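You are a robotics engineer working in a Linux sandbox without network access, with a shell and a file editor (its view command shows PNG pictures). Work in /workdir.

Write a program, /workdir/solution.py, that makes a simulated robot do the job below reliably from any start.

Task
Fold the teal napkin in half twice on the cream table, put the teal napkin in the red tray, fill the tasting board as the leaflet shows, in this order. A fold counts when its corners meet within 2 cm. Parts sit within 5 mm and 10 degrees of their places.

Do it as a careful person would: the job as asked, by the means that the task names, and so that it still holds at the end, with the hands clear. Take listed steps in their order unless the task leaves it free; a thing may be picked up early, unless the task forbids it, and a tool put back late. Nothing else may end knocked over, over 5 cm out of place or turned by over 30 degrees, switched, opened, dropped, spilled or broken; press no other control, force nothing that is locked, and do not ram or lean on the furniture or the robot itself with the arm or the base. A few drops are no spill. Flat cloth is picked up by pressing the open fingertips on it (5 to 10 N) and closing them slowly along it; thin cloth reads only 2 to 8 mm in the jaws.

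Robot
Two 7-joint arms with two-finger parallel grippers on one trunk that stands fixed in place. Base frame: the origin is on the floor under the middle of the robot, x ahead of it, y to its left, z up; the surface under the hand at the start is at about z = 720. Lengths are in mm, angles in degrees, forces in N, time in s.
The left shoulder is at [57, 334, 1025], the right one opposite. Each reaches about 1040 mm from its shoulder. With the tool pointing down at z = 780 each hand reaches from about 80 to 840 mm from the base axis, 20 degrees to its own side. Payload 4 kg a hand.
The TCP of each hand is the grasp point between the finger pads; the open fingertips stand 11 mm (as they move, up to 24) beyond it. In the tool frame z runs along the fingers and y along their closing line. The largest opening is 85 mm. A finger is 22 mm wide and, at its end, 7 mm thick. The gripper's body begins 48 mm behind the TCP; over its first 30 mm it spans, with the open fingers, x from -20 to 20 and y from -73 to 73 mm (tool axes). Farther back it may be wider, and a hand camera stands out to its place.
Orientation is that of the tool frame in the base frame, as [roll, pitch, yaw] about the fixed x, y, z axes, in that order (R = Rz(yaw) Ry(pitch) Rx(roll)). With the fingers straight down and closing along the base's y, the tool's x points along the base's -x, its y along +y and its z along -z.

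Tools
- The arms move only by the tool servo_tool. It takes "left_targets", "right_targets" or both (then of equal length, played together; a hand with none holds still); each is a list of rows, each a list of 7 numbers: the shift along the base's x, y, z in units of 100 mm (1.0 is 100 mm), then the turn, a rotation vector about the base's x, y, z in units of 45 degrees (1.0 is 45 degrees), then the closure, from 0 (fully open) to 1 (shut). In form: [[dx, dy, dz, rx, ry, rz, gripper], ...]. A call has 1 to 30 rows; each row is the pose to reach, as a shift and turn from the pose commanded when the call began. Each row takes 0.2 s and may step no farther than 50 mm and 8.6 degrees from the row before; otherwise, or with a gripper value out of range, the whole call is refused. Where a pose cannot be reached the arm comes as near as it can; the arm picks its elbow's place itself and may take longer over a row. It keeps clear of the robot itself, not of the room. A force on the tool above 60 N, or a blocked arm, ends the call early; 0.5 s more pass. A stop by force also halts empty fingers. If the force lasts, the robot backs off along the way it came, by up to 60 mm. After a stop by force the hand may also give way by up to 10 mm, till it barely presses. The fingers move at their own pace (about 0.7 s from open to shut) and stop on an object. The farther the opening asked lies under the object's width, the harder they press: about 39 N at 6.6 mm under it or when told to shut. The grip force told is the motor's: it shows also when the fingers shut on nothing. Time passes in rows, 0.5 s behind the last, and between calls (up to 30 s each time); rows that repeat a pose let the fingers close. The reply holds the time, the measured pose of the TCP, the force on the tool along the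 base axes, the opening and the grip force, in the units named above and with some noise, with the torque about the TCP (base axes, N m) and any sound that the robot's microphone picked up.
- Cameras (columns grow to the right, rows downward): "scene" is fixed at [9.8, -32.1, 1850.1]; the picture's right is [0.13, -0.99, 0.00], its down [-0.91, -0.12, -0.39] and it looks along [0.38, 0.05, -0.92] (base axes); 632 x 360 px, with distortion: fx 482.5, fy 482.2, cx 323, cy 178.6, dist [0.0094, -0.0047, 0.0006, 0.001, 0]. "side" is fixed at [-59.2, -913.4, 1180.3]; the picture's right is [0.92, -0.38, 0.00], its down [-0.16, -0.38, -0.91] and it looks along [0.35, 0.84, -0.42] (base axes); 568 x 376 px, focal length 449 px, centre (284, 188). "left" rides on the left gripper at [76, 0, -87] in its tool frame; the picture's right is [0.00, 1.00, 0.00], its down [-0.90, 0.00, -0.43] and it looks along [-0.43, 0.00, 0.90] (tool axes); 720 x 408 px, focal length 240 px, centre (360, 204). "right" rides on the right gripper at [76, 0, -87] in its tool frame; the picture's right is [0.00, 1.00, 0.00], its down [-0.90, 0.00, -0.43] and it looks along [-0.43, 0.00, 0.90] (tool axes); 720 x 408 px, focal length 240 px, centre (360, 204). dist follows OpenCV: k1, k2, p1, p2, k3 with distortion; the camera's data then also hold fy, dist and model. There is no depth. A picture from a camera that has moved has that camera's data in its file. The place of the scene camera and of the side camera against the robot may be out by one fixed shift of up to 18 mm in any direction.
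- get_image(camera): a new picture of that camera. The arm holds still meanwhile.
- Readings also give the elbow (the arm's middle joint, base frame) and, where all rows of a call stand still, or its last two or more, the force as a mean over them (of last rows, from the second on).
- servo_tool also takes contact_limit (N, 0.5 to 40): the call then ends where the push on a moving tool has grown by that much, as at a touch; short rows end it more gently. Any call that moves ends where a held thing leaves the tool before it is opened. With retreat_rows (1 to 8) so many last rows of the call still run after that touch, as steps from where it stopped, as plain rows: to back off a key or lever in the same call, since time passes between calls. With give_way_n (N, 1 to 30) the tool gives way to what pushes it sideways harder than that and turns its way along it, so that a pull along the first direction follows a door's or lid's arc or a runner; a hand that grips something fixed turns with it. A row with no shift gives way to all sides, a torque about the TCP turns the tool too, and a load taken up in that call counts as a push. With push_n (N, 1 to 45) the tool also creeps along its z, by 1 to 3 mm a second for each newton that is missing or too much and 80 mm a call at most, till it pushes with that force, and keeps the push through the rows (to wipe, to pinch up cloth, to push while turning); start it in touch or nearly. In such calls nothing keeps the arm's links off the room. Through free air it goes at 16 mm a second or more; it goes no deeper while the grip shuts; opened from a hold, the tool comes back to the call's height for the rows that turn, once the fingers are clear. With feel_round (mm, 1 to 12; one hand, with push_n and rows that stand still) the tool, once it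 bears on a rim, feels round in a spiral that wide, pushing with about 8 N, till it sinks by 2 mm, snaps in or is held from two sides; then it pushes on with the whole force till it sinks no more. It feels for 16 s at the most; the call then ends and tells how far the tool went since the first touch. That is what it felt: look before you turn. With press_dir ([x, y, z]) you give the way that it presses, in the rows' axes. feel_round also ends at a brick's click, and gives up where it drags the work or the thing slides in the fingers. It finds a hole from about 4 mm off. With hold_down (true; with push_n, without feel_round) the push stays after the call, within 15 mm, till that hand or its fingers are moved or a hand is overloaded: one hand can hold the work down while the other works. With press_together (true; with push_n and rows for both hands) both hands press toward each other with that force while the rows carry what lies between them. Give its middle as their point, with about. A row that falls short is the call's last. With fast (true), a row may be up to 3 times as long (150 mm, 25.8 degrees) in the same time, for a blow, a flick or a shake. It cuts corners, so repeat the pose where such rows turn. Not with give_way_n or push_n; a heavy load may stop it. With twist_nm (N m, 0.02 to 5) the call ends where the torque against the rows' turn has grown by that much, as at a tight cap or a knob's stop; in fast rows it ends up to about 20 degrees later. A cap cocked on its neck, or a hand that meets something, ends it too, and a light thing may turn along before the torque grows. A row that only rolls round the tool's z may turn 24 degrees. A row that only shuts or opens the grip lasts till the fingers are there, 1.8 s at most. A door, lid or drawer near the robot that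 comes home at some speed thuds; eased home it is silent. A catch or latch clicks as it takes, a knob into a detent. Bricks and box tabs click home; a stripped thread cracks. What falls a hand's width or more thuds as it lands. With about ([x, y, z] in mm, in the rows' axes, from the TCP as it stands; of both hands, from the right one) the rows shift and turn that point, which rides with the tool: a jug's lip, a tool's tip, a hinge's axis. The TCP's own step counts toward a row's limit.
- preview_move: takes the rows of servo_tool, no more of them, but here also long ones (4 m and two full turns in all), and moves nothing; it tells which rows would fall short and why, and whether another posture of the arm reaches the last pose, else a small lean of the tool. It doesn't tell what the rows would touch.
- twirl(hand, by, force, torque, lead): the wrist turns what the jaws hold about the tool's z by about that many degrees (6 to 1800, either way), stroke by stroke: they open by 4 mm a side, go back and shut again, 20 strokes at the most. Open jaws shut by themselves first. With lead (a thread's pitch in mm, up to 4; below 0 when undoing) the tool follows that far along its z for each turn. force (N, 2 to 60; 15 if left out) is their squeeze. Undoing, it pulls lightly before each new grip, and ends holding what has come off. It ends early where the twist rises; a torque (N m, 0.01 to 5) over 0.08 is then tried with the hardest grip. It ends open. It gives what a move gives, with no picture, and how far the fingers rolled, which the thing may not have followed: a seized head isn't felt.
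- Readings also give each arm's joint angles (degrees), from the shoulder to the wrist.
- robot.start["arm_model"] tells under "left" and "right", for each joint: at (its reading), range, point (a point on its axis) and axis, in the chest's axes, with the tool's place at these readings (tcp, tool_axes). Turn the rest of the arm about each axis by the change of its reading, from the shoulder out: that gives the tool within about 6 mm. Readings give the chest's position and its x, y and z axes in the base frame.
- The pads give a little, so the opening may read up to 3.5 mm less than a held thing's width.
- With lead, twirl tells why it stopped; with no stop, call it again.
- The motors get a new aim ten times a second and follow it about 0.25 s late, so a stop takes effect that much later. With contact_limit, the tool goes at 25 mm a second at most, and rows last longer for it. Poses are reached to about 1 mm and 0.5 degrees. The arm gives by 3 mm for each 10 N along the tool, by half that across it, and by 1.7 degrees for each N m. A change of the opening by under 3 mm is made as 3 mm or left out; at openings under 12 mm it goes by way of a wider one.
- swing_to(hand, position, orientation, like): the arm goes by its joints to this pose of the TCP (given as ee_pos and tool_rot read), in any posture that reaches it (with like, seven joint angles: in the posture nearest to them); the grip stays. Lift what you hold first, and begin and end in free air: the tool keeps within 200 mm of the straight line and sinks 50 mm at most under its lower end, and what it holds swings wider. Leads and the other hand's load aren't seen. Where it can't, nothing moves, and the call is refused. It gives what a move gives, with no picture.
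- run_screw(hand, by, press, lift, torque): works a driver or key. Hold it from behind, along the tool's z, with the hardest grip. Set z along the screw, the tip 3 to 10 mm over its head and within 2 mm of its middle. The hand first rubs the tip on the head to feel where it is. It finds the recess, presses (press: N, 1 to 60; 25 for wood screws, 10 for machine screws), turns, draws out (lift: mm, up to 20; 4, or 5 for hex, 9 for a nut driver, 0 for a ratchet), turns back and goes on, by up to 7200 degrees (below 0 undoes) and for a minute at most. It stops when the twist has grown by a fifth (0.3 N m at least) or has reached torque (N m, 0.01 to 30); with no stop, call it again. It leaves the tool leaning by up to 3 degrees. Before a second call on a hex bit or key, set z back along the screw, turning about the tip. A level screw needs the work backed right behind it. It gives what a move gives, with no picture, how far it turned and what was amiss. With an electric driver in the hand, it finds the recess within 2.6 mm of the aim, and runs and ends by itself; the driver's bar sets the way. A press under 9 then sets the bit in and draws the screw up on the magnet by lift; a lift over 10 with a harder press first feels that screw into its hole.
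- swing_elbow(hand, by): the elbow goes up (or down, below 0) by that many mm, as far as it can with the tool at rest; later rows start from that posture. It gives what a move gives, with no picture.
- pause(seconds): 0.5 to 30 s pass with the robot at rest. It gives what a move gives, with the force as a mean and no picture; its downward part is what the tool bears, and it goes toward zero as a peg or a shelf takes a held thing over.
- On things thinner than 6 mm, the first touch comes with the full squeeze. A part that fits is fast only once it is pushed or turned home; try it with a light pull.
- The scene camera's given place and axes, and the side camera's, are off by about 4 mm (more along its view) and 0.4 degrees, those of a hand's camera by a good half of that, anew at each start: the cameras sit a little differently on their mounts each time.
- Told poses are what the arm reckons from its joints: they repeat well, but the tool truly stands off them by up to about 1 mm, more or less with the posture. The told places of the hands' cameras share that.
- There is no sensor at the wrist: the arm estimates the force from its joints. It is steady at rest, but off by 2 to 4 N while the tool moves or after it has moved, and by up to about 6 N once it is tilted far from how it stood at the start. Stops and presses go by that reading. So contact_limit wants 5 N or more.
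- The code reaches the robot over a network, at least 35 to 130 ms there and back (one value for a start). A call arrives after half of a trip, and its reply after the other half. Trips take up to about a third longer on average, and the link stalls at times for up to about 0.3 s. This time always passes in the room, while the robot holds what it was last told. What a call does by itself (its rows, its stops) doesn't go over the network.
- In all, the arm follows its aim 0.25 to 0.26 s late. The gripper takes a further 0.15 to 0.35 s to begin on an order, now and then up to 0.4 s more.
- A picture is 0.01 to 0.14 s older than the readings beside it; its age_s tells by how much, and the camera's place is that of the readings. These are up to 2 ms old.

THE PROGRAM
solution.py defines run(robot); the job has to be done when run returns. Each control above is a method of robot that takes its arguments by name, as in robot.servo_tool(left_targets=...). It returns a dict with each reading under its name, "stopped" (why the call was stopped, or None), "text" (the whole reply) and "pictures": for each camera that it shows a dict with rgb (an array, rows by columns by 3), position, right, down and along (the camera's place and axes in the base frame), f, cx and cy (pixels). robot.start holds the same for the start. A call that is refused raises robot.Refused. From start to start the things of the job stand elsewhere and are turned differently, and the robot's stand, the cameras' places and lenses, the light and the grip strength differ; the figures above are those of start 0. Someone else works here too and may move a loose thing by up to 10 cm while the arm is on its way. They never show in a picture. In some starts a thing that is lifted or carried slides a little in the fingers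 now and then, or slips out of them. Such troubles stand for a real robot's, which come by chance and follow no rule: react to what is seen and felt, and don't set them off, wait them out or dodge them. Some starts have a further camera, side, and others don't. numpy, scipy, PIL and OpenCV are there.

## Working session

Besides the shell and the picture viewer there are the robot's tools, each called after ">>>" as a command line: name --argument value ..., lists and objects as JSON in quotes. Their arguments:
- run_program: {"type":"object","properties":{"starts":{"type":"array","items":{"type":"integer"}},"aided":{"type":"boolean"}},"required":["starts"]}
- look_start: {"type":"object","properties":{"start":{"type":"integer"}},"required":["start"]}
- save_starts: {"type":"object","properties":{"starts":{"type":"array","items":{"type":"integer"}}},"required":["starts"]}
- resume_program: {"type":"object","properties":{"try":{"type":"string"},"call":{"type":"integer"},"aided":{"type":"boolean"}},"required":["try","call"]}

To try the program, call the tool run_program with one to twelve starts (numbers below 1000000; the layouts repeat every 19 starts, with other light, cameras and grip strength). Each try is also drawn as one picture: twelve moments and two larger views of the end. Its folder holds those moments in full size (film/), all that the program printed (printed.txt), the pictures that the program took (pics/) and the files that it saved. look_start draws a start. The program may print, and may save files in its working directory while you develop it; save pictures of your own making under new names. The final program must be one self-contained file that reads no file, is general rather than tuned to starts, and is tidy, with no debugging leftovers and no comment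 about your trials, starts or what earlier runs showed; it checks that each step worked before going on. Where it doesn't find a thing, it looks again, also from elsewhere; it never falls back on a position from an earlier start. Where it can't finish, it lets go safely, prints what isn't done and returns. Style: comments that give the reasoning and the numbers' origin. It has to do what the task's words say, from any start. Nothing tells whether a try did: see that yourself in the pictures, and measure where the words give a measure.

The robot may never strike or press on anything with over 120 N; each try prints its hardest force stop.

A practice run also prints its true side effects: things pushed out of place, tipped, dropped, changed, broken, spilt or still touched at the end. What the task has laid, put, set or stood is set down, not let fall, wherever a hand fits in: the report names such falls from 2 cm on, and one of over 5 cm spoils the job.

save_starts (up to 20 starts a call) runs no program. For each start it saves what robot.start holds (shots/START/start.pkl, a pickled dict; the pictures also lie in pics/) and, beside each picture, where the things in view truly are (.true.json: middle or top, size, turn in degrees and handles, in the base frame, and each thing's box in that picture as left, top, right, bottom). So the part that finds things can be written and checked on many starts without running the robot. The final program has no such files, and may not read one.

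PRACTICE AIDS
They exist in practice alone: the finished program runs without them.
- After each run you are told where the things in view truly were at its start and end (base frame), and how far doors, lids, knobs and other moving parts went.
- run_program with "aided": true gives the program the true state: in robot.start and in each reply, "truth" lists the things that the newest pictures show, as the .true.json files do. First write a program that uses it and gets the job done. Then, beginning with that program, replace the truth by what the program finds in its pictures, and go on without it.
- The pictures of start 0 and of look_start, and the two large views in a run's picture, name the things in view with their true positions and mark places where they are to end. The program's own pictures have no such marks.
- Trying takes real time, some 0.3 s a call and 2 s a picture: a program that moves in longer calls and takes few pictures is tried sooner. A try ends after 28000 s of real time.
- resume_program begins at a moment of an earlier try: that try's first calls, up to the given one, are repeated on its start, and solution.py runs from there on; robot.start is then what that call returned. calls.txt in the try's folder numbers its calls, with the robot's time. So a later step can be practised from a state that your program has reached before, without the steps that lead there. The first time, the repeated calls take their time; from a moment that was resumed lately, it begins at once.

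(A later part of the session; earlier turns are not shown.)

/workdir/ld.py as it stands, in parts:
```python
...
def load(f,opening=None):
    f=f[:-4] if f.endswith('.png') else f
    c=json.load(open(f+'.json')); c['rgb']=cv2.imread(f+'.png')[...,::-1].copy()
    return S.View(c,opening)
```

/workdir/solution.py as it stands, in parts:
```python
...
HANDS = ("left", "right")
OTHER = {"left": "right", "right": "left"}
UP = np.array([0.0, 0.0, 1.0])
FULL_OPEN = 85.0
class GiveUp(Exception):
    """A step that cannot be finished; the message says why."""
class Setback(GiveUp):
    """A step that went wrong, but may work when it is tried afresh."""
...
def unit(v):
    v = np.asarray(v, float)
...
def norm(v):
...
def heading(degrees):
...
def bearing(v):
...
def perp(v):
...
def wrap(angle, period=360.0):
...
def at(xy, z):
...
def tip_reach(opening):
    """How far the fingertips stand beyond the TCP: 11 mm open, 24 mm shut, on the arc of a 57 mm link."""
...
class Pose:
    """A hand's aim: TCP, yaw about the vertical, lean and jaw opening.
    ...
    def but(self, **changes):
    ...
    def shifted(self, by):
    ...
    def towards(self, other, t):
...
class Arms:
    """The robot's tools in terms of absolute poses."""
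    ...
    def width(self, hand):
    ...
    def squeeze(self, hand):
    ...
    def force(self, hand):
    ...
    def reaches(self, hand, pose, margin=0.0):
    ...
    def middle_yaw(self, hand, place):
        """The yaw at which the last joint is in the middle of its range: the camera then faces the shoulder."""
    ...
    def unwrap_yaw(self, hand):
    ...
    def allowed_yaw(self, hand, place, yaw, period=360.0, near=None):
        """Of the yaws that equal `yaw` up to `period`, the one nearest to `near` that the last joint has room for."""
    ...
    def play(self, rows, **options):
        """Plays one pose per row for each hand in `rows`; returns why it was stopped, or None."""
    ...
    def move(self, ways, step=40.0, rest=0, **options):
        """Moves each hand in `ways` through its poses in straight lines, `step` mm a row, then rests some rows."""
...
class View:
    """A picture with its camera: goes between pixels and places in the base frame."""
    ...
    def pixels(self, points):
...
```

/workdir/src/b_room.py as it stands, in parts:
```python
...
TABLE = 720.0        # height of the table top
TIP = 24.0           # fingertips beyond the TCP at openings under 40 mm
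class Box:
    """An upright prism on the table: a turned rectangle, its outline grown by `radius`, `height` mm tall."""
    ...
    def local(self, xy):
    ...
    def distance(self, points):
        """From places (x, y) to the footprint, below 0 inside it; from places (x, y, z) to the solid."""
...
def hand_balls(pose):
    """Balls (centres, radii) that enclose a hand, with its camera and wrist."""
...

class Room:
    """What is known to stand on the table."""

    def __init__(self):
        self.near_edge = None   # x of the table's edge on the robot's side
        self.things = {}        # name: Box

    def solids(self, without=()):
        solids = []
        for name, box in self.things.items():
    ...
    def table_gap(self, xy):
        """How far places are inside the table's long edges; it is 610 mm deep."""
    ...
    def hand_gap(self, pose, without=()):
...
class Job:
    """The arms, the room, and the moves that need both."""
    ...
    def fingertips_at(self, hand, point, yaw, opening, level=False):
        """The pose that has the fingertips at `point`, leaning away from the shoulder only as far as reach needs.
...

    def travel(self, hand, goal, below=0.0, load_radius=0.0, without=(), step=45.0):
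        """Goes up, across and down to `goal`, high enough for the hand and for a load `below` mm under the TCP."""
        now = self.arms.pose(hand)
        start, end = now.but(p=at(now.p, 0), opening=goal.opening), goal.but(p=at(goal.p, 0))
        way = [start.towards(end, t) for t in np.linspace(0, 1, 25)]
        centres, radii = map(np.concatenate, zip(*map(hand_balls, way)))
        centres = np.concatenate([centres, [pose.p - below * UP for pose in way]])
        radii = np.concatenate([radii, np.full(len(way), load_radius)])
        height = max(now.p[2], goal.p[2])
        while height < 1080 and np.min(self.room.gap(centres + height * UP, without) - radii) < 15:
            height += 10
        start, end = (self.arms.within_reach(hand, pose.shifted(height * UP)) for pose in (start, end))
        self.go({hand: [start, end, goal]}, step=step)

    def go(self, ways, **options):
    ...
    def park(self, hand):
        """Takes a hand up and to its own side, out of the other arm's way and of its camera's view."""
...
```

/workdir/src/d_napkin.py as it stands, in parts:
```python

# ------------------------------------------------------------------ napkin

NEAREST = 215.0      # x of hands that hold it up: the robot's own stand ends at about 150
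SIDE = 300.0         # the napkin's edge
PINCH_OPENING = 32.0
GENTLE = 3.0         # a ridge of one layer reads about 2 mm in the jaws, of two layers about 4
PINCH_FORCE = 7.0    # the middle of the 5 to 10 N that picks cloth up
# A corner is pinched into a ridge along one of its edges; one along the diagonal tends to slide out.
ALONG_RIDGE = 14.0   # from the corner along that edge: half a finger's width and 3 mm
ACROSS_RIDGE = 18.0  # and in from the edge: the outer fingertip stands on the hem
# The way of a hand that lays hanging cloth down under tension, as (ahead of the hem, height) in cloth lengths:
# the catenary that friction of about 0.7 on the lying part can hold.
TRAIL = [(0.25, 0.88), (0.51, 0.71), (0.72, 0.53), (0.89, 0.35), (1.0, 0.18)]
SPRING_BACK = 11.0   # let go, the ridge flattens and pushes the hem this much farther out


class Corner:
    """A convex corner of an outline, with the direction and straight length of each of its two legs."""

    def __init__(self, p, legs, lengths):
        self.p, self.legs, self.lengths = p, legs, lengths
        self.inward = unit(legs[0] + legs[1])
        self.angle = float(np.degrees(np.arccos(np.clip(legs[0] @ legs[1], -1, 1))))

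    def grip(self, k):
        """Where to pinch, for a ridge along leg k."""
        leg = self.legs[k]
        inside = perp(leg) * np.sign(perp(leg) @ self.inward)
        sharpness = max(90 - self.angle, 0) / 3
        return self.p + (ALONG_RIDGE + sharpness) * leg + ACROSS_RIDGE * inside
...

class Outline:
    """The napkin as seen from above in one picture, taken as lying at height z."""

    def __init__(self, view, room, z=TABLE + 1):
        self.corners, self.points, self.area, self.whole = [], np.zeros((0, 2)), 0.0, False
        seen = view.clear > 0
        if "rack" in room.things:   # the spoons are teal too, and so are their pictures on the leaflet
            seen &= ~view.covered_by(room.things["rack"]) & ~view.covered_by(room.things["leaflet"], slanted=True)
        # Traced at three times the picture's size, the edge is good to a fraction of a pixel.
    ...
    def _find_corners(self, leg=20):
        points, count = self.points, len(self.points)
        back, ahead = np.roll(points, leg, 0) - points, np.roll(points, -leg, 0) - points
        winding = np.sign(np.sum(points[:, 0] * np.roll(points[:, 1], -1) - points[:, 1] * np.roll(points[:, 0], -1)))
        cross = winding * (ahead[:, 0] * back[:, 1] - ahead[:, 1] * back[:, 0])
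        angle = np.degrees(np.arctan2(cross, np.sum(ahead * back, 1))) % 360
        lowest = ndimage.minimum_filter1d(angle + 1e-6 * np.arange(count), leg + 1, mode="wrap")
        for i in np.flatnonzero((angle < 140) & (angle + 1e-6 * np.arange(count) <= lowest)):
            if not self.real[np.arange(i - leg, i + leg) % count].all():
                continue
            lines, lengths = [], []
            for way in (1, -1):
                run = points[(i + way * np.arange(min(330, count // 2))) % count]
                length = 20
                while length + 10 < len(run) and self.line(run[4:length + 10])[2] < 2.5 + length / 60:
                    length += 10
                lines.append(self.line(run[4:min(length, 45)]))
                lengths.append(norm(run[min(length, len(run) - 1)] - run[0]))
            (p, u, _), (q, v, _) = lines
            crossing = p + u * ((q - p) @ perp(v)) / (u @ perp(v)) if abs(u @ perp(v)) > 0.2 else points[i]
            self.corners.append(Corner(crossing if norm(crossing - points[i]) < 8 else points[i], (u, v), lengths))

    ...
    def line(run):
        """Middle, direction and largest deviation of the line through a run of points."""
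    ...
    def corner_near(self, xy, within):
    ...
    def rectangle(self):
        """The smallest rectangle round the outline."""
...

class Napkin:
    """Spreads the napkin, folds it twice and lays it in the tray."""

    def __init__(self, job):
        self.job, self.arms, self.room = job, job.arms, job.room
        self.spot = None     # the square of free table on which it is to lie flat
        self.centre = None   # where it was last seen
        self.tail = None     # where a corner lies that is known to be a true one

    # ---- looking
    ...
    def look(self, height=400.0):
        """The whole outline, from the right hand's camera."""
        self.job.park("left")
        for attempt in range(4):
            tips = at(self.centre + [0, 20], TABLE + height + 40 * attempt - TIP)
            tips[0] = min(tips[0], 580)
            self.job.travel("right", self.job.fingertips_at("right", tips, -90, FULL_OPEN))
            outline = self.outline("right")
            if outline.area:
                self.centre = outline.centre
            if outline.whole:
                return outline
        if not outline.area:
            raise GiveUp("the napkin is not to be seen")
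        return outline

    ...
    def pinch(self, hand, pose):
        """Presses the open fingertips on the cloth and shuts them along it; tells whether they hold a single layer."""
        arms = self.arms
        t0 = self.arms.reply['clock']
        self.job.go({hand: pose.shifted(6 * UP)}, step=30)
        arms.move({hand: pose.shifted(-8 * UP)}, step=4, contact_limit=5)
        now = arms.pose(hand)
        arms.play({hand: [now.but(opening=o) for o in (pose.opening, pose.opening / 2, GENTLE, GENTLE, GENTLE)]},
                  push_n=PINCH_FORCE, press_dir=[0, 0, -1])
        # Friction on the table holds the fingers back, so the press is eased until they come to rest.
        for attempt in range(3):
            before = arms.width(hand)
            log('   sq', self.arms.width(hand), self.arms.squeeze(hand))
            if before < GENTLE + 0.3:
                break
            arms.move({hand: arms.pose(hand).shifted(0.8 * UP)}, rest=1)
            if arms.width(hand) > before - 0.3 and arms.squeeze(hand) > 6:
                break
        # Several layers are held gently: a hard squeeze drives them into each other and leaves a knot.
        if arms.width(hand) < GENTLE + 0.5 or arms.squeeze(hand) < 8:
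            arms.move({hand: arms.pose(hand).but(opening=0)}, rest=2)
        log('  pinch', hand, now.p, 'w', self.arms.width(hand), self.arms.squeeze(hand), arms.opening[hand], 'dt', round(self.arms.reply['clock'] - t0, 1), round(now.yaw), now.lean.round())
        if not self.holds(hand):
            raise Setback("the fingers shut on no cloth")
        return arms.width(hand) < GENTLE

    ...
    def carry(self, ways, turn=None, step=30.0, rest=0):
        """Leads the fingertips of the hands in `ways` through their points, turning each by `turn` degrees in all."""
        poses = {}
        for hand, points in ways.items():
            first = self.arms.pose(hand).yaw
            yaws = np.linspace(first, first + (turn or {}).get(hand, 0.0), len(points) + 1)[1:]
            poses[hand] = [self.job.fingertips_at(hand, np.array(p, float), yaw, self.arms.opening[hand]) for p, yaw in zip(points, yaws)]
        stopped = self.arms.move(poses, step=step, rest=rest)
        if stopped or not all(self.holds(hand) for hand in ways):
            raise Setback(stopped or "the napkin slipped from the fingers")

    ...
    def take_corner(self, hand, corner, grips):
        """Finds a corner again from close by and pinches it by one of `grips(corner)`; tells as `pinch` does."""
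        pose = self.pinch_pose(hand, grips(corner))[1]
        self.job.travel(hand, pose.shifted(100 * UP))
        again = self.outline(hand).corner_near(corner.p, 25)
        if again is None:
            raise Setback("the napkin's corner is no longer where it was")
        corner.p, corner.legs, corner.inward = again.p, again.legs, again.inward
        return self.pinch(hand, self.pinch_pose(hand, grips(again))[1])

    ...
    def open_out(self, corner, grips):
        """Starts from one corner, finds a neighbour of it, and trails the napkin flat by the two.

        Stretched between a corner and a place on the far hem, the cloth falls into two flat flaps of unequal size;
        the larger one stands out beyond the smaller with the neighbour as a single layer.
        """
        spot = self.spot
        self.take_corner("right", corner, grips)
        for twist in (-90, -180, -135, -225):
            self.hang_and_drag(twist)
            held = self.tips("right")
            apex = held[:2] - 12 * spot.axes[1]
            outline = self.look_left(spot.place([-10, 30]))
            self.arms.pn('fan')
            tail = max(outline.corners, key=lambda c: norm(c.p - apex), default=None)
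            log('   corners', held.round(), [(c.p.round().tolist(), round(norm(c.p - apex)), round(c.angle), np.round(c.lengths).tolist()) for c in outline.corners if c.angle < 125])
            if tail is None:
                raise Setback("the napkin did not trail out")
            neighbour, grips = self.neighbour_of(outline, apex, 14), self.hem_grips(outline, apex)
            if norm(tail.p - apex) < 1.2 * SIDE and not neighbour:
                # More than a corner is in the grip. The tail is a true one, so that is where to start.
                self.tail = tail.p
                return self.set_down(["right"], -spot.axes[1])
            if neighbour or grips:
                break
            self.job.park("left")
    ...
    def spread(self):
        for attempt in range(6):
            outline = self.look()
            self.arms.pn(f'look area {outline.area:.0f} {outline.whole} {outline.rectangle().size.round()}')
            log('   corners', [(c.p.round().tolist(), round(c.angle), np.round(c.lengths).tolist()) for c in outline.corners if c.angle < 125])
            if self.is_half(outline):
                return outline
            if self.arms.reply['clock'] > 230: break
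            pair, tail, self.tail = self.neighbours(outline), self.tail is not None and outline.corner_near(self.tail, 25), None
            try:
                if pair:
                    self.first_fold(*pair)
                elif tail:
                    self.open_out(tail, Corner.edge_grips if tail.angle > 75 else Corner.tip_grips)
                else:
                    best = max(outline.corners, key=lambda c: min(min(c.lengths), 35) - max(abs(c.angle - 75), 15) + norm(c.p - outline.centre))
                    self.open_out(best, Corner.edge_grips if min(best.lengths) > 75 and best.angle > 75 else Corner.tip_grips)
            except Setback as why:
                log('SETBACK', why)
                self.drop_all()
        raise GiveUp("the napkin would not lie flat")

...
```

```bash
cd /workdir; cp src/d_napkin.py exp/old_napkin.txt; python3 - <<'E'
import re
s=open('src/d_napkin.py').read()
a=s.index('class Outline:'); b=s.index('class Napkin:')
outline=s[a:b]
outline=outline.replace('''                while length + 10 < len(run) and self.line(run[4:length + 10])[2] < 2.5 + length / 60:
                    length += 10
''','''                while length + 5 < len(run) and self.line(run[4:length + 5])[2] < 1.8 + length / 70:
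                    length += 5
''')
head='''

# ------------------------------------------------------------------ napkin

SIDE = 310.0          # the napkin's edge
NEAREST = 215.0       # x of hands that hold it up: the robot's own stand ends at about 150
PINCH_OPENING = 34.0  # gathers a ridge some 15 mm high, which the pads can hold
PINCH_FORCE = 7.0     # the middle of the 5 to 10 N that picks cloth up
TIP_DEPTH = 17.0      # pinch this far in from a corner where other layers may lie under it
CORNER_DEPTH = 27.0   # and this far where it lies free: both fingertips then stand on cloth
HEM_DEPTH = 15.0      # from a hem: half a finger's width and 4 mm
LOOP = 22.0           # height of the loop in which the cloth lies at a fold


class Corner:
    """A convex corner of an outline, with the direction and straight length of each of its two legs."""

    def __init__(self, p, legs, lengths):
        self.p, self.legs, self.lengths = p, legs, lengths
        self.inward = unit(legs[0] + legs[1])
        self.angle = float(np.degrees(np.arccos(np.clip(legs[0] @ legs[1], -1, 1))))

    def misses(self, xy):
        """By how many degrees the better leg misses a place."""
        way = unit(xy[:2] - self.p)
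        return float(np.degrees(np.arccos(np.clip(max(leg @ way for leg in self.legs), -1, 1))))


'''
open('src/d_outline.py','w').write(head+outline.rstrip()+'''

    def square(self):
        """The four corners in their order round the napkin if it lies flat, else None."""
        if not self.whole or self.area < 0.9 * SIDE ** 2:
            return None
        corners = [self.corner_near(p, 32) for p in self.rectangle().corners()]
        if None in corners or any(abs(c.angle - 90) > 22 for c in corners):
            return None
        sides = [norm(a.p - b.p) for a, b in zip(corners, corners[1:] + corners[:1])]
        return corners if min(sides) > SIDE - 22 else None

    def edge_towards(self, inside, way):
        """Where the ray from a place inside the outline leaves it."""
        offsets = self.points - inside
        on_ray = offsets[(np.abs(offsets @ perp(way)) < 6) & (offsets @ way > 0)]
        return inside + way * np.median(on_ray @ way)
''')
E
rm src/d_napkin.py
cat > src/e_cloth.py <<'E'


class Cloth:
    """Looks at the napkin, pinches it, and trails it over the table."""

    def __init__(self, job):
        self.job, self.arms, self.room = job, job.arms, job.room
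        self.centre = None   # where the napkin was last seen or laid
        self.body = {}       # for each grip: the bearing in which the cloth leaves it, less the hand's yaw

    def outline(self, hand, z=TABLE + 1):
        return Outline(self.arms.picture(hand), self.room, z)

    def look(self, height=480.0, yaw=-90.0, z=TABLE + 1):
        """The whole outline, from the right hand's camera."""
        self.job.park("left")
        for attempt in range(4):
            self.job.travel("right", self.job.camera_over("right", self.centre, height + 50 * attempt, yaw))
            outline = self.outline("right", z)
            if outline.area:
                moved, self.centre = norm(outline.centre - self.centre), outline.centre
                if outline.whole and (moved < 60 or attempt):
                    break
        if not outline.area:
            raise GiveUp("the napkin is not to be seen")
        dbg.cloth('look', outline)  #D
        return outline

    def pinch_pose(self, hand, xy, ridge, turn=0.0):
        """The hand's pose for a ridge at xy along the bearing `ridge`, with room to turn by `turn` afterwards."""
        options = []
        for half in (0, 180):
            yaw = self.arms.allowed_yaw(hand, xy, ridge + half)
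            pose = self.job.fingertips_at(hand, at(xy, TABLE), yaw, PINCH_OPENING, level=True)
            strain = max(abs(yaw + t - self.arms.middle_yaw(hand, xy)) for t in (0, turn))
            cost = max(strain - 120, 0) + 3 * max(15 - self.job.gap(hand, pose), 0) + 0.03 * abs(yaw - self.arms.yaw[hand])
            options.append((cost, half, pose))
        pose = min(options)[2]
        if self.room.hand_gap(pose) < 2 or not self.arms.reaches(hand, pose):
            raise Setback("no hand can get at the napkin there")
        return pose

    def pinch(self, hand, pose, body):
        """Presses the open fingertips on the cloth and shuts them slowly along it."""
        self.job.go({hand: pose.shifted(10 * UP)}, step=30)
        self.arms.move({hand: pose.shifted(-8 * UP)}, step=4, contact_limit=5)
        now = self.arms.pose(hand)
        self.arms.play({hand: [now.but(opening=pose.opening * part) for part in (1, 0.8, 0.6, 0.4, 0.2, 0, 0)]},
                       push_n=PINCH_FORCE, press_dir=[0, 0, -1])
        self.job.go({hand: self.arms.pose(hand).shifted(6 * UP)}, step=3)
        self.body[hand] = body - pose.yaw
        dbg.log('  pinch', hand, now.p, round(now.yaw), now.lean.round(), 'w', self.arms.width(hand), self.arms.squeeze(hand))  #D
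        if not self.holds(hand):
            raise Setback("the fingers shut on no cloth")

    def take_corner(self, hand, corner, depth, turn=0.0):
        """Finds a corner again from close by and pinches a ridge along its bisector, which leaves no crease in a hem."""
        pose = self.pinch_pose(hand, corner.p + depth * corner.inward, bearing(corner.inward), turn)
        self.job.travel(hand, pose.shifted(100 * UP))
        corner = self.outline(hand).corner_near(corner.p, 30)
        if corner is None:
            raise Setback("the napkin's corner is no longer where it was")
        body = bearing(corner.inward)
        self.pinch(hand, self.pinch_pose(hand, corner.p + depth * corner.inward, body, turn), body)

    def holds(self, hand):
        """Empty jaws shut to nothing; a ridge of cloth reads about 2 mm."""
        return self.arms.opening[hand] < 1 and self.arms.width(hand) > 0.7

    def tips(self, hand):
        pose = self.arms.pose(hand)
        return pose.p + TIP * pose.axes[:, 2]

    def carry(self, ways, **options):
        stopped = self.arms.move(ways, **options)
        if stopped or not all(self.holds(hand) for hand in ways):
            raise Setback(stopped or "the napkin slipped from the fingers")

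    def held_at(self, hand, point, body):
        """The pose with the fingertips at `point` and the cloth leaving them along the bearing `body`."""
        middle = self.arms.middle_yaw(hand, point)
        yaw = np.clip(self.arms.allowed_yaw(hand, point, body - self.body[hand]), middle - 155, middle + 155)
        return self.job.fingertips_at(hand, point, yaw, 0.0)

    def trail(self, ends, way, length, ramp=100.0, floor=TABLE):
        """Lifts the napkin until its `length` hangs free, then lays it down behind hands that go along `way`.

        `ends` holds each hand's last pose. The hem first brushes the table over a shallow ramp, which turns it
        backwards; then the hands sink a little less than they advance, which keeps the cloth taut.
        """
        arms, hands = self.arms, list(ends)
        last = {hand: pose.p + TIP * pose.axes[:, 2] for hand, pose in ends.items()}
        low = min(point[2] for point in last.values()) - floor
        run = 15 + 1.15 * (length - 46 - low)
        if way[0] > 0.5:
            ramp = np.clip((min(point[0] for point in last.values()) - NEAREST) / way[0] - run, 30, ramp)

        def pose(hand, point, like):
            return self.job.in_reach(hand, like.but(p=point - TIP * like.axes[:, 2]))

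        def on_course(hand, back, height):
            return pose(hand, at(last[hand][:2] - back * way, max(floor + height, last[hand][2])), ends[hand])

        # Up over the cloth's own middle, so that it sweeps nothing; then across, two hands swinging round each other.
        now = {hand: self.tips(hand) for hand in hands}
        first = {hand: last[hand][:2] - (run + ramp) * way for hand in hands}
        here, there = (np.mean([points[hand][:2] for hand in hands], axis=0) for points in (now, first))
        over, top = (here + self.centre) / 2, floor + length + 30
        ways = {}
        for hand in hands:
            start, arm, final = arms.pose(hand), now[hand][:2] - here, first[hand] - there
            ways[hand] = [start.shifted(25 * UP), pose(hand, at(over + arm, max(top, now[hand][2] + 25)), start)]
            for t in (1 / 3, 2 / 3, 1):
                side = heading(bearing(arm) + t * wrap(bearing(final) - bearing(arm))) * (norm(arm) + t * (norm(final) - norm(arm)))
                ways[hand].append(pose(hand, at(over + t * (there - over) + side, top), start.towards(ends[hand], t)))
        self.carry({hand: poses[:1] for hand, poses in ways.items()}, step=10)
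        self.carry({hand: poses[1:] for hand, poses in ways.items()}, step=30, rest=4)
        dbg.truth('hang', 'scene')  #D
        course = [(run + ramp, length + 8), (run, length - 40), (15, low + 6), (0, low)]
        self.carry({hand: [on_course(hand, *point) for point in course] for hand in hands}, step=22)
        self.centre = np.mean([point[:2] for point in last.values()], axis=0) - way * length / 2

    def let_go(self, wipes):
        """Opens the fingers and wipes each pair away by its vector, which lays the ridge over instead of hooking it."""
        now = {hand: self.arms.pose(hand).but(opening=PINCH_OPENING + 6) for hand in wipes}
        self.arms.move(now, rest=2)
        self.arms.move({hand: [pose.shifted(at(wipes[hand], 0)), pose.shifted(at(1.2 * wipes[hand], 70))]
                        for hand, pose in now.items()}, step=14)

    def floor(self, xy):
        """The lowest height at which opening fingertips stay clear of what stands at xy."""
        return max([TABLE + 6] + [TABLE + box.height + 8 for box in self.room.solids() if box.distance(np.array(xy[:2])) < 40])

    def put_down(self, over):
        """Lays down whatever the hands still hold, by the place `over`, and lets go."""
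        holding = [hand for hand in HANDS if self.holds(hand)]
        if holding:
            now = {hand: self.tips(hand) for hand in holding}
            middle = np.mean(list(now.values()), axis=0)
            shift = over - middle[:2]
            ways = {}
            for hand, point in now.items():
                end, yaw = point[:2] + shift, self.arms.pose(hand).yaw
                ways[hand] = [self.job.fingertips_at(hand, p, yaw, 0.0)
                              for p in (point + 30 * UP, at(end, point[2] + 30), at(end, self.floor(end) + 25))]
            self.arms.move(ways, step=25)
            self.centre = over
        low = [hand for hand in HANDS if self.arms.opening[hand] < PINCH_OPENING + 1]
        if low:
            self.let_go({hand: np.zeros(2) for hand in low})
E
cat > src/f_napkin.py <<'E'


class Napkin(Cloth):
    """Spreads the napkin, folds it twice and lays it in the tray."""

    def __init__(self, job):
        super().__init__(job)
        self.spot = None   # the square of free table on which it is to lie flat
        self.tail = None   # where a corner lies that is known to be a true one

    def choose_spot(self, without=()):
        """Chooses the square of table that has most room round it and is within both hands' reach."""
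        cell, origin = 4.0, np.array([0.0, -620.0])
        grid = origin + cell * np.moveaxis(np.mgrid[0:270, 0:250], 0, -1)
        flat = np.minimum(self.room.gap(grid, without), self.room.table_gap(grid) + 10)
        # The gripper's body, 55 mm in radius, begins 105 mm above the table.
        aloft = self.room.gap(np.dstack([grid, np.full(grid.shape[:2], TABLE + 105)]), without) - 55
        xs, ys = np.meshgrid(self.room.near_edge + np.arange(160, 450, 8), np.arange(-340, 100, 8))
        centres, half = np.stack([xs.ravel(), ys.ravel()], 1), SIDE / 2
        across = np.linspace(-half, half, 21)

        def least(field, axes, ys):
            points = centres[:, None] + np.stack(np.meshgrid(across, ys), -1).reshape(-1, 2) @ axes
            cells = np.round((points - origin) / cell).astype(int)
            return field[cells[..., 0], cells[..., 1]].min(1)

        options = []
        for yaw in range(-25, 26, 5):
            axes = Box((0, 0), yaw, (SIDE, SIDE), 0).axes
            gap = np.minimum(least(flat, axes, across), least(aloft, axes, [20 - half, half - 20]))
            far = np.max([np.linalg.norm(centres + [half - 20, side * half] @ axes - self.arms.SHOULDER[hand][:2], axis=1)
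                          for hand, side in zip(HANDS, (1, -1))], axis=0)
            score = np.minimum(gap, 25) + 0.15 * gap - 0.1 * np.maximum(far - 660, 0) - 0.4 * np.maximum(far - 760, 0) \
                - 0.25 * abs(yaw) - 0.15 * np.maximum(470 - centres[:, 0], 0) - 0.01 * np.abs(centres[:, 1] + 40)
            options.append((score.max(), yaw, centres[np.argmax(score)], gap[np.argmax(score)]))
        _, yaw, centre, gap = max(options)
        self.spot = Box(centre, yaw, (SIDE, SIDE), 0)
        dbg.log('spot', centre, yaw, round(gap))  #D
        return gap

    # ---- spreading

    def look_left(self, over, height=340.0):
        self.job.travel("left", self.job.camera_over("left", over, height, 180))
        return self.outline("left")

    def fan_out(self):
        """Trails the napkin from the right hand, so that the corner farthest from it lies free at the tail.

        Gives that corner and its distance from the grip.
        """
        spot = self.spot
        for twist in (0, 60, -60, 0):
            end = self.held_at("right", at(spot.place([-10, -260]), TABLE + 160), spot.yaw + 90 + twist)
            self.trail({"right": end}, -spot.axes[1], np.sqrt(2) * SIDE - 33, ramp=150)
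            held, outline = self.tips("right"), self.look_left(spot.place([-10, 20]))
            dbg.cloth('fan', outline, held)  #D
            tail = max(outline.corners, key=lambda c: norm(c.p - held[:2]), default=None)
            if tail is None:
                raise Setback("the napkin did not trail out")
            reach = norm(at(tail.p, TABLE) - held)
            # A sharp tail is folded along its diagonal, with its two hems on each other.
            if reach < 1.17 * SIDE or tail.angle > 72 and max(tail.lengths) > 60:
                break
            self.job.park("left")
        return tail, reach

    def open_out(self, corner, depth):
        """Starts from one corner, finds a neighbour of it, and trails the napkin flat by the two.

        Stretched between a corner and a place on a far hem, the cloth falls into two flaps of unequal size; the
        larger one stands out beyond the smaller, with the neighbour as a single layer.
        """
        spot = self.spot
        self.take_corner("right", corner, depth)
        tail, reach = self.fan_out()
        if reach < 1.17 * SIDE:
            # The grip is not on a true corner. The tail is one, so that is where to start.
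            end = spot.place([-10, -260])
            self.carry({"right": self.held_at("right", at(end, self.floor(end) + 20), spot.yaw + 90)}, step=20)
            self.let_go({"right": -30 * spot.axes[1]})
            self.tail = tail.p
            return
        # The hem on the robot's side is the better one: the larger flap then comes to lie on top.
        k = max((0, 1), key=lambda k: min(tail.lengths[k], 130) - 25 * np.sign(tail.legs[k] @ spot.axes[0]))
        hem, inward = tail.legs[k], perp(tail.legs[k]) * np.sign(perp(tail.legs[k]) @ tail.inward)
        place = tail.p + np.clip(tail.lengths[k] - 25, 40, 130) * hem + HEM_DEPTH * inward
        span = norm(place - tail.p - reach * unit(self.tips("right")[:2] - tail.p))
        pose = self.pinch_pose("left", place, bearing(inward))
        self.job.travel("left", pose.shifted(60 * UP))
        self.pinch("left", pose, bearing(inward))

        near = max(self.room.near_edge + 50, 280) - min(spot.place([0, y])[0] for y in (90, 90 - span))
        left, right = spot.place([near, 90]), spot.place([near, 90 - span])
        dbg.log('  hem', k, np.round(tail.lengths), 'span', round(span))  #D
        self.trail({"left": self.held_at("left", at(left, self.floor(left) + 12), spot.yaw - 90 + wrap(bearing(inward) - spot.yaw + 90) / 2),
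                    "right": self.held_at("right", at(right, self.floor(right) + 25), spot.yaw + 83)},
                   -spot.axes[0], 0.77 * SIDE, ramp=70)
        self.let_go({"left": -15 * spot.axes[0]})
        outline, held = self.look_left(spot.place([near + 180, -30])), self.tips("right")[:2]
        dbg.cloth('tent', outline, self.tips("right"))  #D
        found = [c for c in outline.corners if 0.7 * SIDE < norm(c.p - held) < 1.07 * SIDE and abs(c.angle - 85) < 30
                 and spot.local(c.p)[0] > near + 130]
        if not found:
            raise Setback("no second corner shows")
        neighbour = min(found, key=lambda c: abs(c.angle - 90) + c.misses(held) - 0.5 * spot.local(c.p)[0])
        self.take_corner("left", neighbour, CORNER_DEPTH, spot.yaw + 90 - bearing(neighbour.p - held))
        self.lay_flat(1, (CORNER_DEPTH, depth))

    def lay_flat(self, sign, depths):
        """Trails the napkin onto the spot by the two corners that the hands hold: away from the robot if sign is 1."""
        spot, ends, wipes = self.spot, {}, {}
        for hand, side, depth in zip(HANDS, (1, -1), depths):
            # The ridge takes up about 6 mm of the top hem on either side.
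            inset, outward = depth / np.sqrt(2), np.array([sign, side])
            end = spot.place(outward * (SIDE / 2 - inset - np.array([0, 6])))
            wipes[hand] = 20 * unit(outward @ spot.axes)
            ends[hand] = self.held_at(hand, at(end, TABLE + 8), bearing(-wipes[hand]))
        self.trail(ends, sign * spot.axes[0], SIDE - 20, ramp=100 if sign > 0 else 60)
        dbg.truth('trailed', 'scene')  #D
        self.let_go(wipes)

    def neighbours(self, outline):
        """The two corners that are most surely the ends of one hem, the left hand's first; or None."""
        pairs = []
        for a in outline.corners:
            for b in outline.corners:
                way = self.spot.axes @ (a.p - b.p)
                faults = [abs(a.angle - 90), abs(b.angle - 90), a.misses(b.p), b.misses(a.p)]
                if way[1] > 0 and SIDE - 50 < norm(way) < SIDE + 18 and max(faults) < 25:
                    short = sum(max(60 - length, 0) for length in a.lengths + b.lengths)
                    cost = sum(faults) + abs(norm(way) - SIDE) + 0.3 * short + 0.3 * abs(bearing(way) - 90)
                    pairs.append((cost, a, b))
        return min(pairs, key=lambda pair: pair[0])[1:] if pairs and outline.area > 0.55 * SIDE ** 2 else None

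    def spread(self):
        """Works until the napkin lies flat; gives its outline."""
        for attempt in range(8):
            outline = self.look()
            if outline.square():
                return outline
            dbg.limit()  #D
            pair = self.neighbours(outline)
            tail, self.tail = self.tail is not None and outline.corner_near(self.tail, 25), None
            try:
                if pair:
                    left, right = pair
                    turn = wrap(self.spot.yaw + 90 - bearing(left.p - right.p))
                    self.take_corner("right", right, CORNER_DEPTH, turn)
                    self.take_corner("left", left, CORNER_DEPTH, turn)
                    self.lay_flat(np.sign(perp(left.p - right.p) @ (outline.centre - left.p)), (CORNER_DEPTH,) * 2)
                else:
                    # A true corner is sharp, has straight legs and stands far out of the heap.
                    self.open_out(tail or max(outline.corners, key=lambda c: min(min(c.lengths), 30) + norm(c.p - outline.centre)
                                              - 1.5 * max(abs(c.angle - 72) - 18, 0) + 0.2 * c.p[1]), TIP_DEPTH)
            except Setback as why:
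                dbg.log('SETBACK', why)  #D
                self.put_down(self.spot.centre)
        raise GiveUp("the napkin would not lie flat")

    # ---- folding

    def fold(self, grips, way, end, length):
        """Pinches the fold's line at `grips`, lifts it so that both halves hang alike, and lays them down together.

        The fold comes to lie across `way` at the place `end`.
        """
        ends, middle = {}, (grips["left"].p + grips["right"].p) / 2
        across = unit((grips["left"].p - grips["right"].p)[:2])
        span, turn = norm(grips["left"].p - grips["right"].p) + 4, wrap(bearing(way) + 90 - bearing(across), 180)
        for hand, side in zip(HANDS, (1, -1)):
            pose, out = grips[hand], side * heading(bearing(across) + turn)
            ends[hand] = pose.but(p=at(end + out * span / 2, middle[2] + LOOP), yaw=pose.yaw + turn, opening=0.0,
                                  lean=-out * norm(pose.lean) * (span < SIDE / 2))
        self.trail(ends, way, length)
        dbg.truth('down', 'scene')  #D
        self.let_go({hand: 45 * way for hand in HANDS})

    def first_fold(self, outline):
        corners = [c.p for c in outline.square()]
        middles = sorted(((corners[k] + corners[k - 1]) / 2 for k in range(4)), key=lambda p: self.spot.local(p)[1])
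        centre, across = np.mean(corners, axis=0), unit(middles[-1] - middles[0])
        grips = {}
        for hand, side in (("right", -1), ("left", 1)):
            place = outline.edge_towards(centre, side * across) - side * HEM_DEPTH * across
            grips[hand] = self.pinch_pose(hand, place, bearing(across))
            self.job.travel(hand, grips[hand].shifted(60 * UP))
            self.pinch(hand, grips[hand], bearing(-side * across))
        self.centre = centre
        self.fold(grips, self.spot.axes[0], self.spot.place([70, 0]), SIDE / 2 - 18)

    def oblong(self, height=400.0, yaw=-90.0):
        """The rectangle round the folded napkin, its first axis the longer."""
        outline = self.look(height, yaw, TABLE + 4)
        box = outline.rectangle()
        if box.size[0] < box.size[1]:
            box = Box(box.centre, box.yaw + 90, box.size[::-1], 0)
        return box, outline

    def slide(self, box, centre, turn):
        """Presses the wide-open fingertips on the folded napkin, which then slides and turns with them as a whole."""
        yaw = self.arms.allowed_yaw("right", box.centre, box.yaw + 90, 180, -130 - turn / 2)
        pose = Pose(at(box.centre, TABLE + tip_reach(FULL_OPEN) + 3), yaw)
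        self.job.travel("right", pose.shifted(16 * UP))
        self.arms.move({"right": pose.shifted(-8 * UP)}, step=4, contact_limit=5)
        now = self.arms.pose("right")
        self.arms.move({"right": now.but(p=at(centre, now.p[2]), yaw=now.yaw + turn)}, step=20, push_n=5, press_dir=[0, 0, -1])
        self.job.go({"right": self.arms.pose("right").shifted(60 * UP)})
        self.centre = centre

    def second_fold(self):
        box, outline = self.oblong(yaw=-180)
        # The hands can only work side by side, so the long way must lie along x; the first fold's loop goes to the left.
        centre = self.spot.place([np.clip(450 - self.spot.centre[0], self.room.near_edge + 175 - self.spot.centre[0], 0), 0])
        self.slide(box, centre, wrap(-box.yaw, 180) % 180)
        box, outline = self.oblong()
        way = heading(wrap(box.yaw, 180))
        across, grips = perp(way), {}
        for hand, side, depth in (("right", -1, HEM_DEPTH + 3), ("left", 1, HEM_DEPTH + 9)):
            # The hands are 11 cm apart: their cameras face outwards and they lean apart by 13 degrees.
            place = outline.edge_towards(box.centre, side * across) - side * depth * across
            pose = Pose(at(place, TABLE + 2), bearing(way) + side * 270, -13 * side * across, PINCH_OPENING + 2)
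            grips[hand] = pose.but(p=pose.p - TIP * pose.axes[:, 2])
            self.job.travel(hand, grips[hand].shifted(at(100 * side * across, 150)))
            self.job.go({hand: grips[hand].shifted(40 * UP)})
            self.pinch(hand, grips[hand], bearing(-side * across))
        self.fold(grips, way, box.centre + 70 * way, SIDE / 2 - 15)
        self.job.go({hand: self.arms.pose(hand).shifted(at(120 * side * across, 80)) for hand, side in zip(HANDS, (1, -1))})
E
python3 - <<'E'
s=open('/workdir/src/b_room.py').read()
s=s.replace('''class Room:
''','''def hands_gap(one, other):
    (p, r), (q, s) = hand_balls(one), hand_balls(other)
    return float(np.min(np.linalg.norm(p[:, None] - q, axis=2) - r[:, None] - s))


class Room:
''')
s=s.replace('''    def travel(self''','''    def in_reach(self, hand, pose):
        """The pose, leaning about its fingertips if the arm could not reach it otherwise."""
        if self.arms.reaches(hand, pose):
            return pose
        return self.fingertips_at(hand, pose.p + TIP * pose.axes[:, 2], pose.yaw, pose.opening)

    def camera_over(self, hand, xy, height, yaw):
        """A pose whose camera is `height` above the table and has xy in the middle of what the fingers leave free."""
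        # The camera is 76 mm to the side of the TCP and 87 mm above it; that middle is 6 degrees off the tool's axis.
        pose = Pose(at(xy + (76 - 0.1 * height) * heading(yaw), TABLE + height - 87), yaw)
        outward = unit(xy - self.arms.SHOULDER[hand][:2])
        for degrees in range(0, 40, 3):
            leaning = pose.but(lean=outward * degrees)
            leaning.p = at(pose.p, TABLE) - (height - 87) * leaning.axes[:, 2]
            if self.arms.reaches(hand, leaning):
                break
        return leaning

    def gap(self, hand, pose, without=()):
        """A pose's clearance from the room and, less a margin, from the other hand."""
        return min(self.room.hand_gap(pose, without), hands_gap(pose, self.arms.pose(OTHER[hand])) - 20)

    def travel(self''')
open('/workdir/src/b_room.py','w').write(s)
E
cat > exp/common.py <<'E'

import time,os,glob
class Limit(Exception): pass
class Dbg:
    a=None; cap=1e9
    def log(s,*a):
        with open('log.txt','a') as f: print(*a,file=f)
    def limit(s):
        if s.a.reply['clock']>s.cap: raise Limit()
    def own(s):
        n=s.a.truth.get('teal napkin'); return n and np.array(n['own_corners'])
    def truth(s,tag,cam=None):
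        if not s.a.aided: 
            s.log(s.a.reply['clock'],tag); return
        if cam: s.a.picture(cam)
        o=s.own(); d=lambda i,j:round(norm(o[i]-o[j])); n=s.a.truth['teal napkin']
        s.log(s.a.reply['clock'],'#%d'%s.a.n,tag,o.astype(int).tolist(),'d',d(0,1),d(1,2),d(2,3),d(3,0),'x',d(0,2),d(1,3),'top',n['top_z'],'open',n['lies_open'])
    def cloth(s,tag,o,held=None):
        s.truth(tag)
        if o.area: s.log('    area %.2f'%(o.area/SIDE**2),o.whole,o.rectangle().size.round(),[(c.p.round().tolist(),round(c.angle),np.round(c.lengths).tolist())+(() if held is None else (round(norm(at(c.p,TABLE)-held)),)) for c in o.corners if c.angle<125])
dbg=Dbg(); log=dbg.log
class X(Arms):
    def __init__(s,robot):
        super().__init__(robot); s.truth={}; s.keep(robot.start); s.aided=bool(s.truth); dbg.a=s; s.n=0
    def keep(s,r):
        if r.get('truth'):
            s.all=r['truth']
            for t in r['truth']: s.truth[t['name']]=t
    def call(s,tool,**k):
        r=super().call(tool,**k); s.keep(r); s.n+=1
        if r['stopped'] and 'contact_limit' not in k: log('STOP',tool,r['stopped'])
        odd=[l[:170] for l in r['text'].split('\n') if 'short' in l or 'sound' in l or 'heard' in l]
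        if odd: log('TEXT',r['clock'],odd)
        return r
    def picture(s,c):
        r=s.robot.get_image(camera=c); s.keep(r); s.n+=1
        return View(r['pictures'][c], s.width(c) if c in HANDS else None)
    def thing(s,name): return s.truth.get(name)
    def st(s,h,tag=''):
        p=s.pose(h); log(f"{tag} t={s.reply['clock']} {h} p={p.p} yaw={p.yaw:.1f} lean={p.lean.round(1)} F={s.force(h)} w={s.width(h)} q={np.round(s.reply[h+'_joint angles']).tolist()}")
def home(a):
    r=a.call('swing_to',hand='left',position=[340,330,1050],orientation=[180,0,-90],like=[0,20,-10,90,5,70,80]); a.unwrap_yaw('left')
def start_no(): return int(os.getcwd().split('start')[-1])
def true_room(T):
    room=Room(); tb=T['cream table']['top']; room.near_edge=tb[0]-305
    pos=lambda n:T[n].get('centre',T[n].get('top'))
    room.things['tray']=Box(pos('red tray'),T['red tray']['yaw'],(210,210),20,10)
    room.things['board']=Box((tb[0]-175,tb[1]+325),0,(96,245),20)
    if 'garnish rack' in T: room.things['rack']=Box(pos('garnish rack'),T['garnish rack']['yaw']+90,(50,275),95)
    else: room.things['rack']=Box(np.array(pos('table number')[:2])+120*heading(T['table number']['yaw']+180),T['table number']['yaw']+90,(50,275),95)
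    room.things['leaflet']=Box(pos('tasting leaflet') if 'tasting leaflet' in T else (tb[0]+194,tb[1]+390),0,(193,420),265)
    for n in('vanilla','strawberry','chocolate'):
        if n+' taster' in T: room.things[n]=Box(pos(n+' taster'),0,(0,0),60,25)
    return room
E
cat > exp/e8.py <<'E'
def run(robot):
    a=X(robot); home(a); dbg.cap=190
    for l,r in (([400,330,1050],[450,-400,1050]),([400,130,1050],[450,-230,1050])):
        a.move({'left':Pose(l,90),'right':Pose(r,-90)}); a.picture('left'); a.picture('right')
    room=true_room(a.truth); job=Job(a,room); n=Napkin(job); b=room.things['board'].centre; rk=room.things['rack']
    job.park('right')
    for xy,h,yaw in ((b,230,90),(b,230,180),(b,230,20),(rk.centre-[70,0],250,20)):
        job.travel('left',job.camera_over('left',xy,h,yaw)); a.picture('left')
    log('TRUTH',a.reply['clock'],a.truth)
    n.centre=np.array(a.thing('teal napkin')['centre'][:2]); n.choose_spot()
    try:
        o=n.spread(); log('FLAT',a.reply['clock'],time.strftime('%M:%S'))
        n.first_fold(o); n.second_fold(); n.oblong(300)
    except (GiveUp,Limit) as e: log('GIVEUP',repr(e))
    log('END',a.reply['clock'],time.strftime('%M:%S'))
E
cat build.sh; ./build.sh common e8; python3 -c "import solution"; python3 -m pyflakes solution.py 2>&1 | head
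```

```text
#!/bin/bash
cd /workdir; cat src/*.py > solution.py; for f in "$@"; do cat exp/$f.py >> solution.py; done; python3 -m py_compile solution.py; date
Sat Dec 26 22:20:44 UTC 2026
python3.13: No module named pyflakes
```

```bash
cd /workdir; cat > mock.py <<'E'
"""Kinematic stand-in for the robot: catches exceptions, refused rows, unreachable poses and hand collisions."""
import sys,pickle,inspect,os,numpy as np,cv2
from scipy.spatial.transform import Rotation as R
import solution as S, tr
class Refused(Exception): pass
class Mock:
    Refused=Refused
    def __init__(s,k):
        s.start=pickle.load(open(f'/workdir/shots/{k}/start.pkl','rb')); s.start['truth']=tr.truth(k); s.r={k:v for k,v in s.start.items() if k!='pictures'}
        s.r['text']=''; s.r['stopped']=None; s.poly=None; s.warn=set(); s.render=None
    def rot(s,h): return R.from_euler('xyz',s.r[h+'_tool_rot'],degrees=True)
    def put(s,h,p,q): s.r[h+'_ee_pos']=list(p); s.r[h+'_tool_rot']=list(q.as_euler('xyz',degrees=True))
    def swing_to(s,hand,position,orientation,like=None):
        s.put(hand,position,R.from_euler('xyz',orientation,degrees=True)); s.r[hand+'_joint angles']=like; return dict(s.r)
    def pause(s,seconds): s.r['clock']+=seconds; return dict(s.r)
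    def where(s): return '<'.join(f.function for f in inspect.stack()[2:8] if f.function not in('call','play','move','go','carry','run','<module>','servo_tool'))
    def servo_tool(s,left_targets=None,right_targets=None,**o):
        T={h:t for h,t in(('left',left_targets),('right',right_targets)) if t}; base={h:(np.array(s.r[h+'_ee_pos']),s.rot(h)) for h in T}
        assert len({len(t) for t in T.values()})==1
        n=len(next(iter(T.values()))); assert 1<=n<=30
        for i in range(n):
            for h,t in T.items():
                p=base[h][0]+100*np.array(t[i][:3]); q=R.from_rotvec(45*np.array(t[i][3:6]),degrees=True)*base[h][1]
                k=3 if o.get('fast') else 1
                if np.linalg.norm(p-s.r[h+'_ee_pos'])>50*k or np.degrees((q*s.rot(h).inv()).magnitude())>8.6*k: raise Refused(f'row {i} too long {h} {p} {s.r[h+"_ee_pos"]}')
                s.put(h,p,q); s.r[h+'_grip_width']=max(85*(1-t[i][6]),2); s.r[h+'_finger_force']=30*(t[i][6]>.95)
                d=np.linalg.norm(p-310*q.as_matrix()[:,2]-S.Arms.SHOULDER[h])
                if not 265<d<728: s.note(f'REACH {h} {d:.0f}')
            a=S.dbg.a
            if a is not None:
                P={}
                for h in S.HANDS:
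                    old=a.reply; a.reply=s.r; P[h]=a.pose(h); P[h].opening=s.r[h+'_grip_width']; a.reply=old
                g=S.hands_gap(P['left'],P['right'])
                if g<12: s.note(f'HANDS {g:.0f}')
                if getattr(s,'room',None):
                    for h in T:
                        g=s.room.hand_gap(P[h])
                        if g<2: s.note(f'ROOM {h} {g:.0f}')
        if a is not None:
            for h in T:
                e=a.yaw[h]-a.middle_yaw(h,np.array(s.r[h+'_ee_pos']))
                if abs(e)>163: s.note(f'YAW {h} {e:.0f}')
        s.r['clock']=round(s.r['clock']+0.2*n+0.6,1); return dict(s.r)
    def note(s,t):
        w=s.where(); k=(t.rsplit(' ',1)[0],w)
        if k not in s.warn: s.warn.add(k); print('   ',t,w)
    def get_image(s,camera):
        if camera not in S.HANDS: return {'pictures':{camera:s.start['pictures']['scene']}}
        A=s.rot(camera).as_matrix(); pic=dict(position=s.r[camera+'_ee_pos']+A@[76,0,-87],right=A@[0,1,0],down=A@[-.902,0,-.431],along=A@[-.431,0,.902],f=240,cx=360,cy=204,rgb=np.zeros((408,720,3),np.uint8)+np.uint8([200,190,160]))
        poly=s.render([f.function for f in inspect.stack()]) if s.render else None
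        if poly is not None:
            v=S.View(pic); pts=np.concatenate([np.linspace(a,b,40) for a,b in zip(poly,np.roll(poly,-1,0))])
            cv2.fillPoly(pic['rgb'],[np.clip(v.pixels(np.c_[pts,np.full(len(pts),721)]),-3000,3000).astype(np.int32)],(30,125,125))
        return {'pictures':{camera:pic}}
E
cat > /tmp/m1.py <<'E'
import sys,os; sys.path.insert(0,'/workdir'); os.makedirs('/tmp/mk_start0',exist_ok=True); os.chdir('/tmp/mk_start0')
import numpy as np, solution as S, mock
for k in map(int,sys.argv[1:]):
    print('start',k); open('log.txt','w'); S.dbg.a=None; m=mock.Mock(k); st={}
    init=S.Napkin.__init__
    def ini(s,job,init=init): init(s,job); st['n']=s; m.room=job.room
    S.Napkin.__init__=ini
    def render(fs):
        n=st.get('n')
        if n is None or n.spot is None: return None
        sp=n.spot
        if 'fan_out' in fs: st['p']=sp.place([[-10,-250],[50,-60],[55,50],[-10,110],[-75,45],[-70,-80]])
        elif 'open_out' in fs and 'look_left' in fs:
            h=n.tips('right')[:2]; st['p']=h+np.array([[0,0],[240,190],[50,430],[0,380]])@sp.axes; st['flat']=1
        elif 'take_corner' in fs: pass
        elif 'spread' in fs:
            c=n.centre
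            st['p']=sp.corners() if st.get('flat') else st.get('p',c+np.array([[0,110],[60,20],[50,-70],[-60,-80],[-70,30]]))
        elif 'second_fold' in fs:
            st['k']=st.get('k',0)+1
            st['p']=S.Box(n.centre,sp.yaw,(146,315),0).corners() if not st.get('slid') else S.Box(n.centre,0,(315,146),0).corners()
        else: st['p']=S.Box(n.centre,0,(150,150),0).corners()
        return st['p']
    sl=S.Napkin.slide
    def slide(s,*a,sl=sl): sl(s,*a); st['slid']=1
    S.Napkin.slide=slide
    m.render=render
    S.run(m); S.Napkin.__init__=init; S.Napkin.slide=sl
    print('  ',[l.strip()[:90] for l in open('log.txt') if l.startswith(('spot','SETB','GIVE','END','FLAT'))])
E
python3 /tmp/m1.py 0 1 2 5 6 7 10 12 14 15 16 18 2>&1 | tail -80
```

```text
start 0
    REACH right 254 
    ROOM left -1 let_go
   ['spot [ 472. -116.] 0 3', 'FLAT 115.8 21:35', 'END 218.4 21:36']
start 1
    ROOM right 2 let_go
    REACH left 728 let_go
   ['spot [ 510. -236.] 0 5', 'FLAT 117.2 21:37', 'END 220.6 21:37']
start 2
    ROOM left -2 
    ROOM left -5 let_go
    ROOM right -10 let_go
   ['spot [ 526. -116.] 10 -4', 'FLAT 118.6 21:38', "GIVEUP Setback('no hand can get at the napkin there')", 'END 118.6 21:38']
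start 5
    ROOM left -5 
    ROOM right -1 
    ROOM left -15 let_go
    ROOM right -32 let_go
    REACH left 735 let_go
    REACH right 735 let_go
    REACH left 756 
    REACH right 750 
   ['spot [682. -76.] 5 22', 'FLAT 115.6 21:39', 'END 218.4 21:39']
start 6
    YAW left -166 
    REACH right 251 
    ROOM right -4 let_go
   ['spot [426. -68.] 0 8', 'FLAT 117.0 21:40', 'END 219.0 21:41']
start 7
    REACH right 265 
    ROOM left 2 
    ROOM left -2 let_go
    ROOM right 2 
   ['spot [474. -84.] 0 -9', 'FLAT 116.2 21:42', 'END 218.4 21:42']
start 10
    ROOM left -5 
    ROOM left -13 let_go
    ROOM right -2 let_go
   ['spot [518. -60.] 20 -21', 'SETBACK no hand can get at the napkin there', 'GIVEUP Limit()', 'END 217.8 21:44']
start 12
    REACH right 251 
    ROOM right 1 
    ROOM right -11 let_go
    ROOM left -1 let_go
   ['spot [480. -28.] 0 -6', 'FLAT 117.0 21:45', 'END 218.8 21:45']
start 14
    REACH right 253 
   ['spot [ 472. -140.] 0 36', 'FLAT 115.8 21:46', 'END 218.6 21:47']
start 15
    REACH right 253 
    ROOM right -2 let_go
    ROOM left 2 let_go
   ['spot [ 496. -140.] 0 -17', 'FLAT 115.8 21:47', "GIVEUP Setback('no hand can get at the napkin there')", 'END 115.8 21:47']
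start 16
    ROOM right -7 let_go
    ROOM left -0 let_go
   ['spot [ 476. -100.] -15 -2', 'FLAT 122.4 21:48', 'END 226.4 21:49']
start 18
   ['spot [ 450. -116.] 25 0', 'SETBACK no hand can get at the napkin there', 'SETBACK no hand can get at the napkin there', 'SETBACK no hand can get at the napkin there', 'SETBACK no hand can get at the napkin there', 'SETBACK no hand can get at the napkin there', 'SETBACK no hand can get at the napkin there', 'SETBACK no hand can get at the napkin there', 'SETBACK no hand can get at the napkin there', "GIVEUP GiveUp('the napkin would not lie flat')", 'END 36.0 21:50']
```

```bash
cd /workdir; cat > spots.py <<'E'
import sys,os; sys.path.insert(0,'/workdir'); os.chdir('/tmp')
import numpy as np, cv2, solution as S, tr, mock
ims=[]
for k in range(19):
    m=mock.Mock(k); a=S.X(m); T={t['name']:t for t in tr.truth(k)}; room=S.true_room(T); n=S.Napkin(S.Job(a,room))
    im=np.full((330,440,3),255,np.uint8); px=lambda p:np.int32(np.stack([(600-np.asarray(p)[...,1])/3,(1000-np.asarray(p)[...,0])/3],-1))
    cv2.rectangle(im,px([room.near_edge,T['cream table']['top'][1]+645]),px([room.near_edge+610,T['cream table']['top'][1]-645]),(200,220,230),-1)
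    for nme,b in room.things.items():
        if b.size[0]==0: cv2.circle(im,px(b.centre),8,(0,0,0),-1)
        else: cv2.polylines(im,[px(S.Box(b.centre,b.yaw,b.size+2*b.radius,0).corners())],True,(0,0,200) if nme=='tray' else (60,60,60),1)
    g=n.choose_spot(); cv2.polylines(im,[px(n.spot.corners())],True,(150,150,0),1)
    g2=n.choose_spot(('vanilla','strawberry','chocolate')); cv2.polylines(im,[px(n.spot.corners())],True,(0,160,0),2)
    for y in(334,-334): cv2.circle(im,px([57,y]),4,(255,0,0),-1); cv2.circle(im,px([57,y]),int(714/3),(255,180,180),1)
    cv2.putText(im,f'{k}: {g:.0f} / {g2:.0f} {n.spot.centre} {n.spot.yaw}',(4,14),0,0.45,(0,0,0),1); ims.append(im)
ims.append(ims[0]*0)
cv2.imwrite('/workdir/view/m.png',np.vstack([np.hstack(ims[i:i+4]) for i in range(0,20,4)]))
E
python3 spots.py
```

```text
(no output)
```

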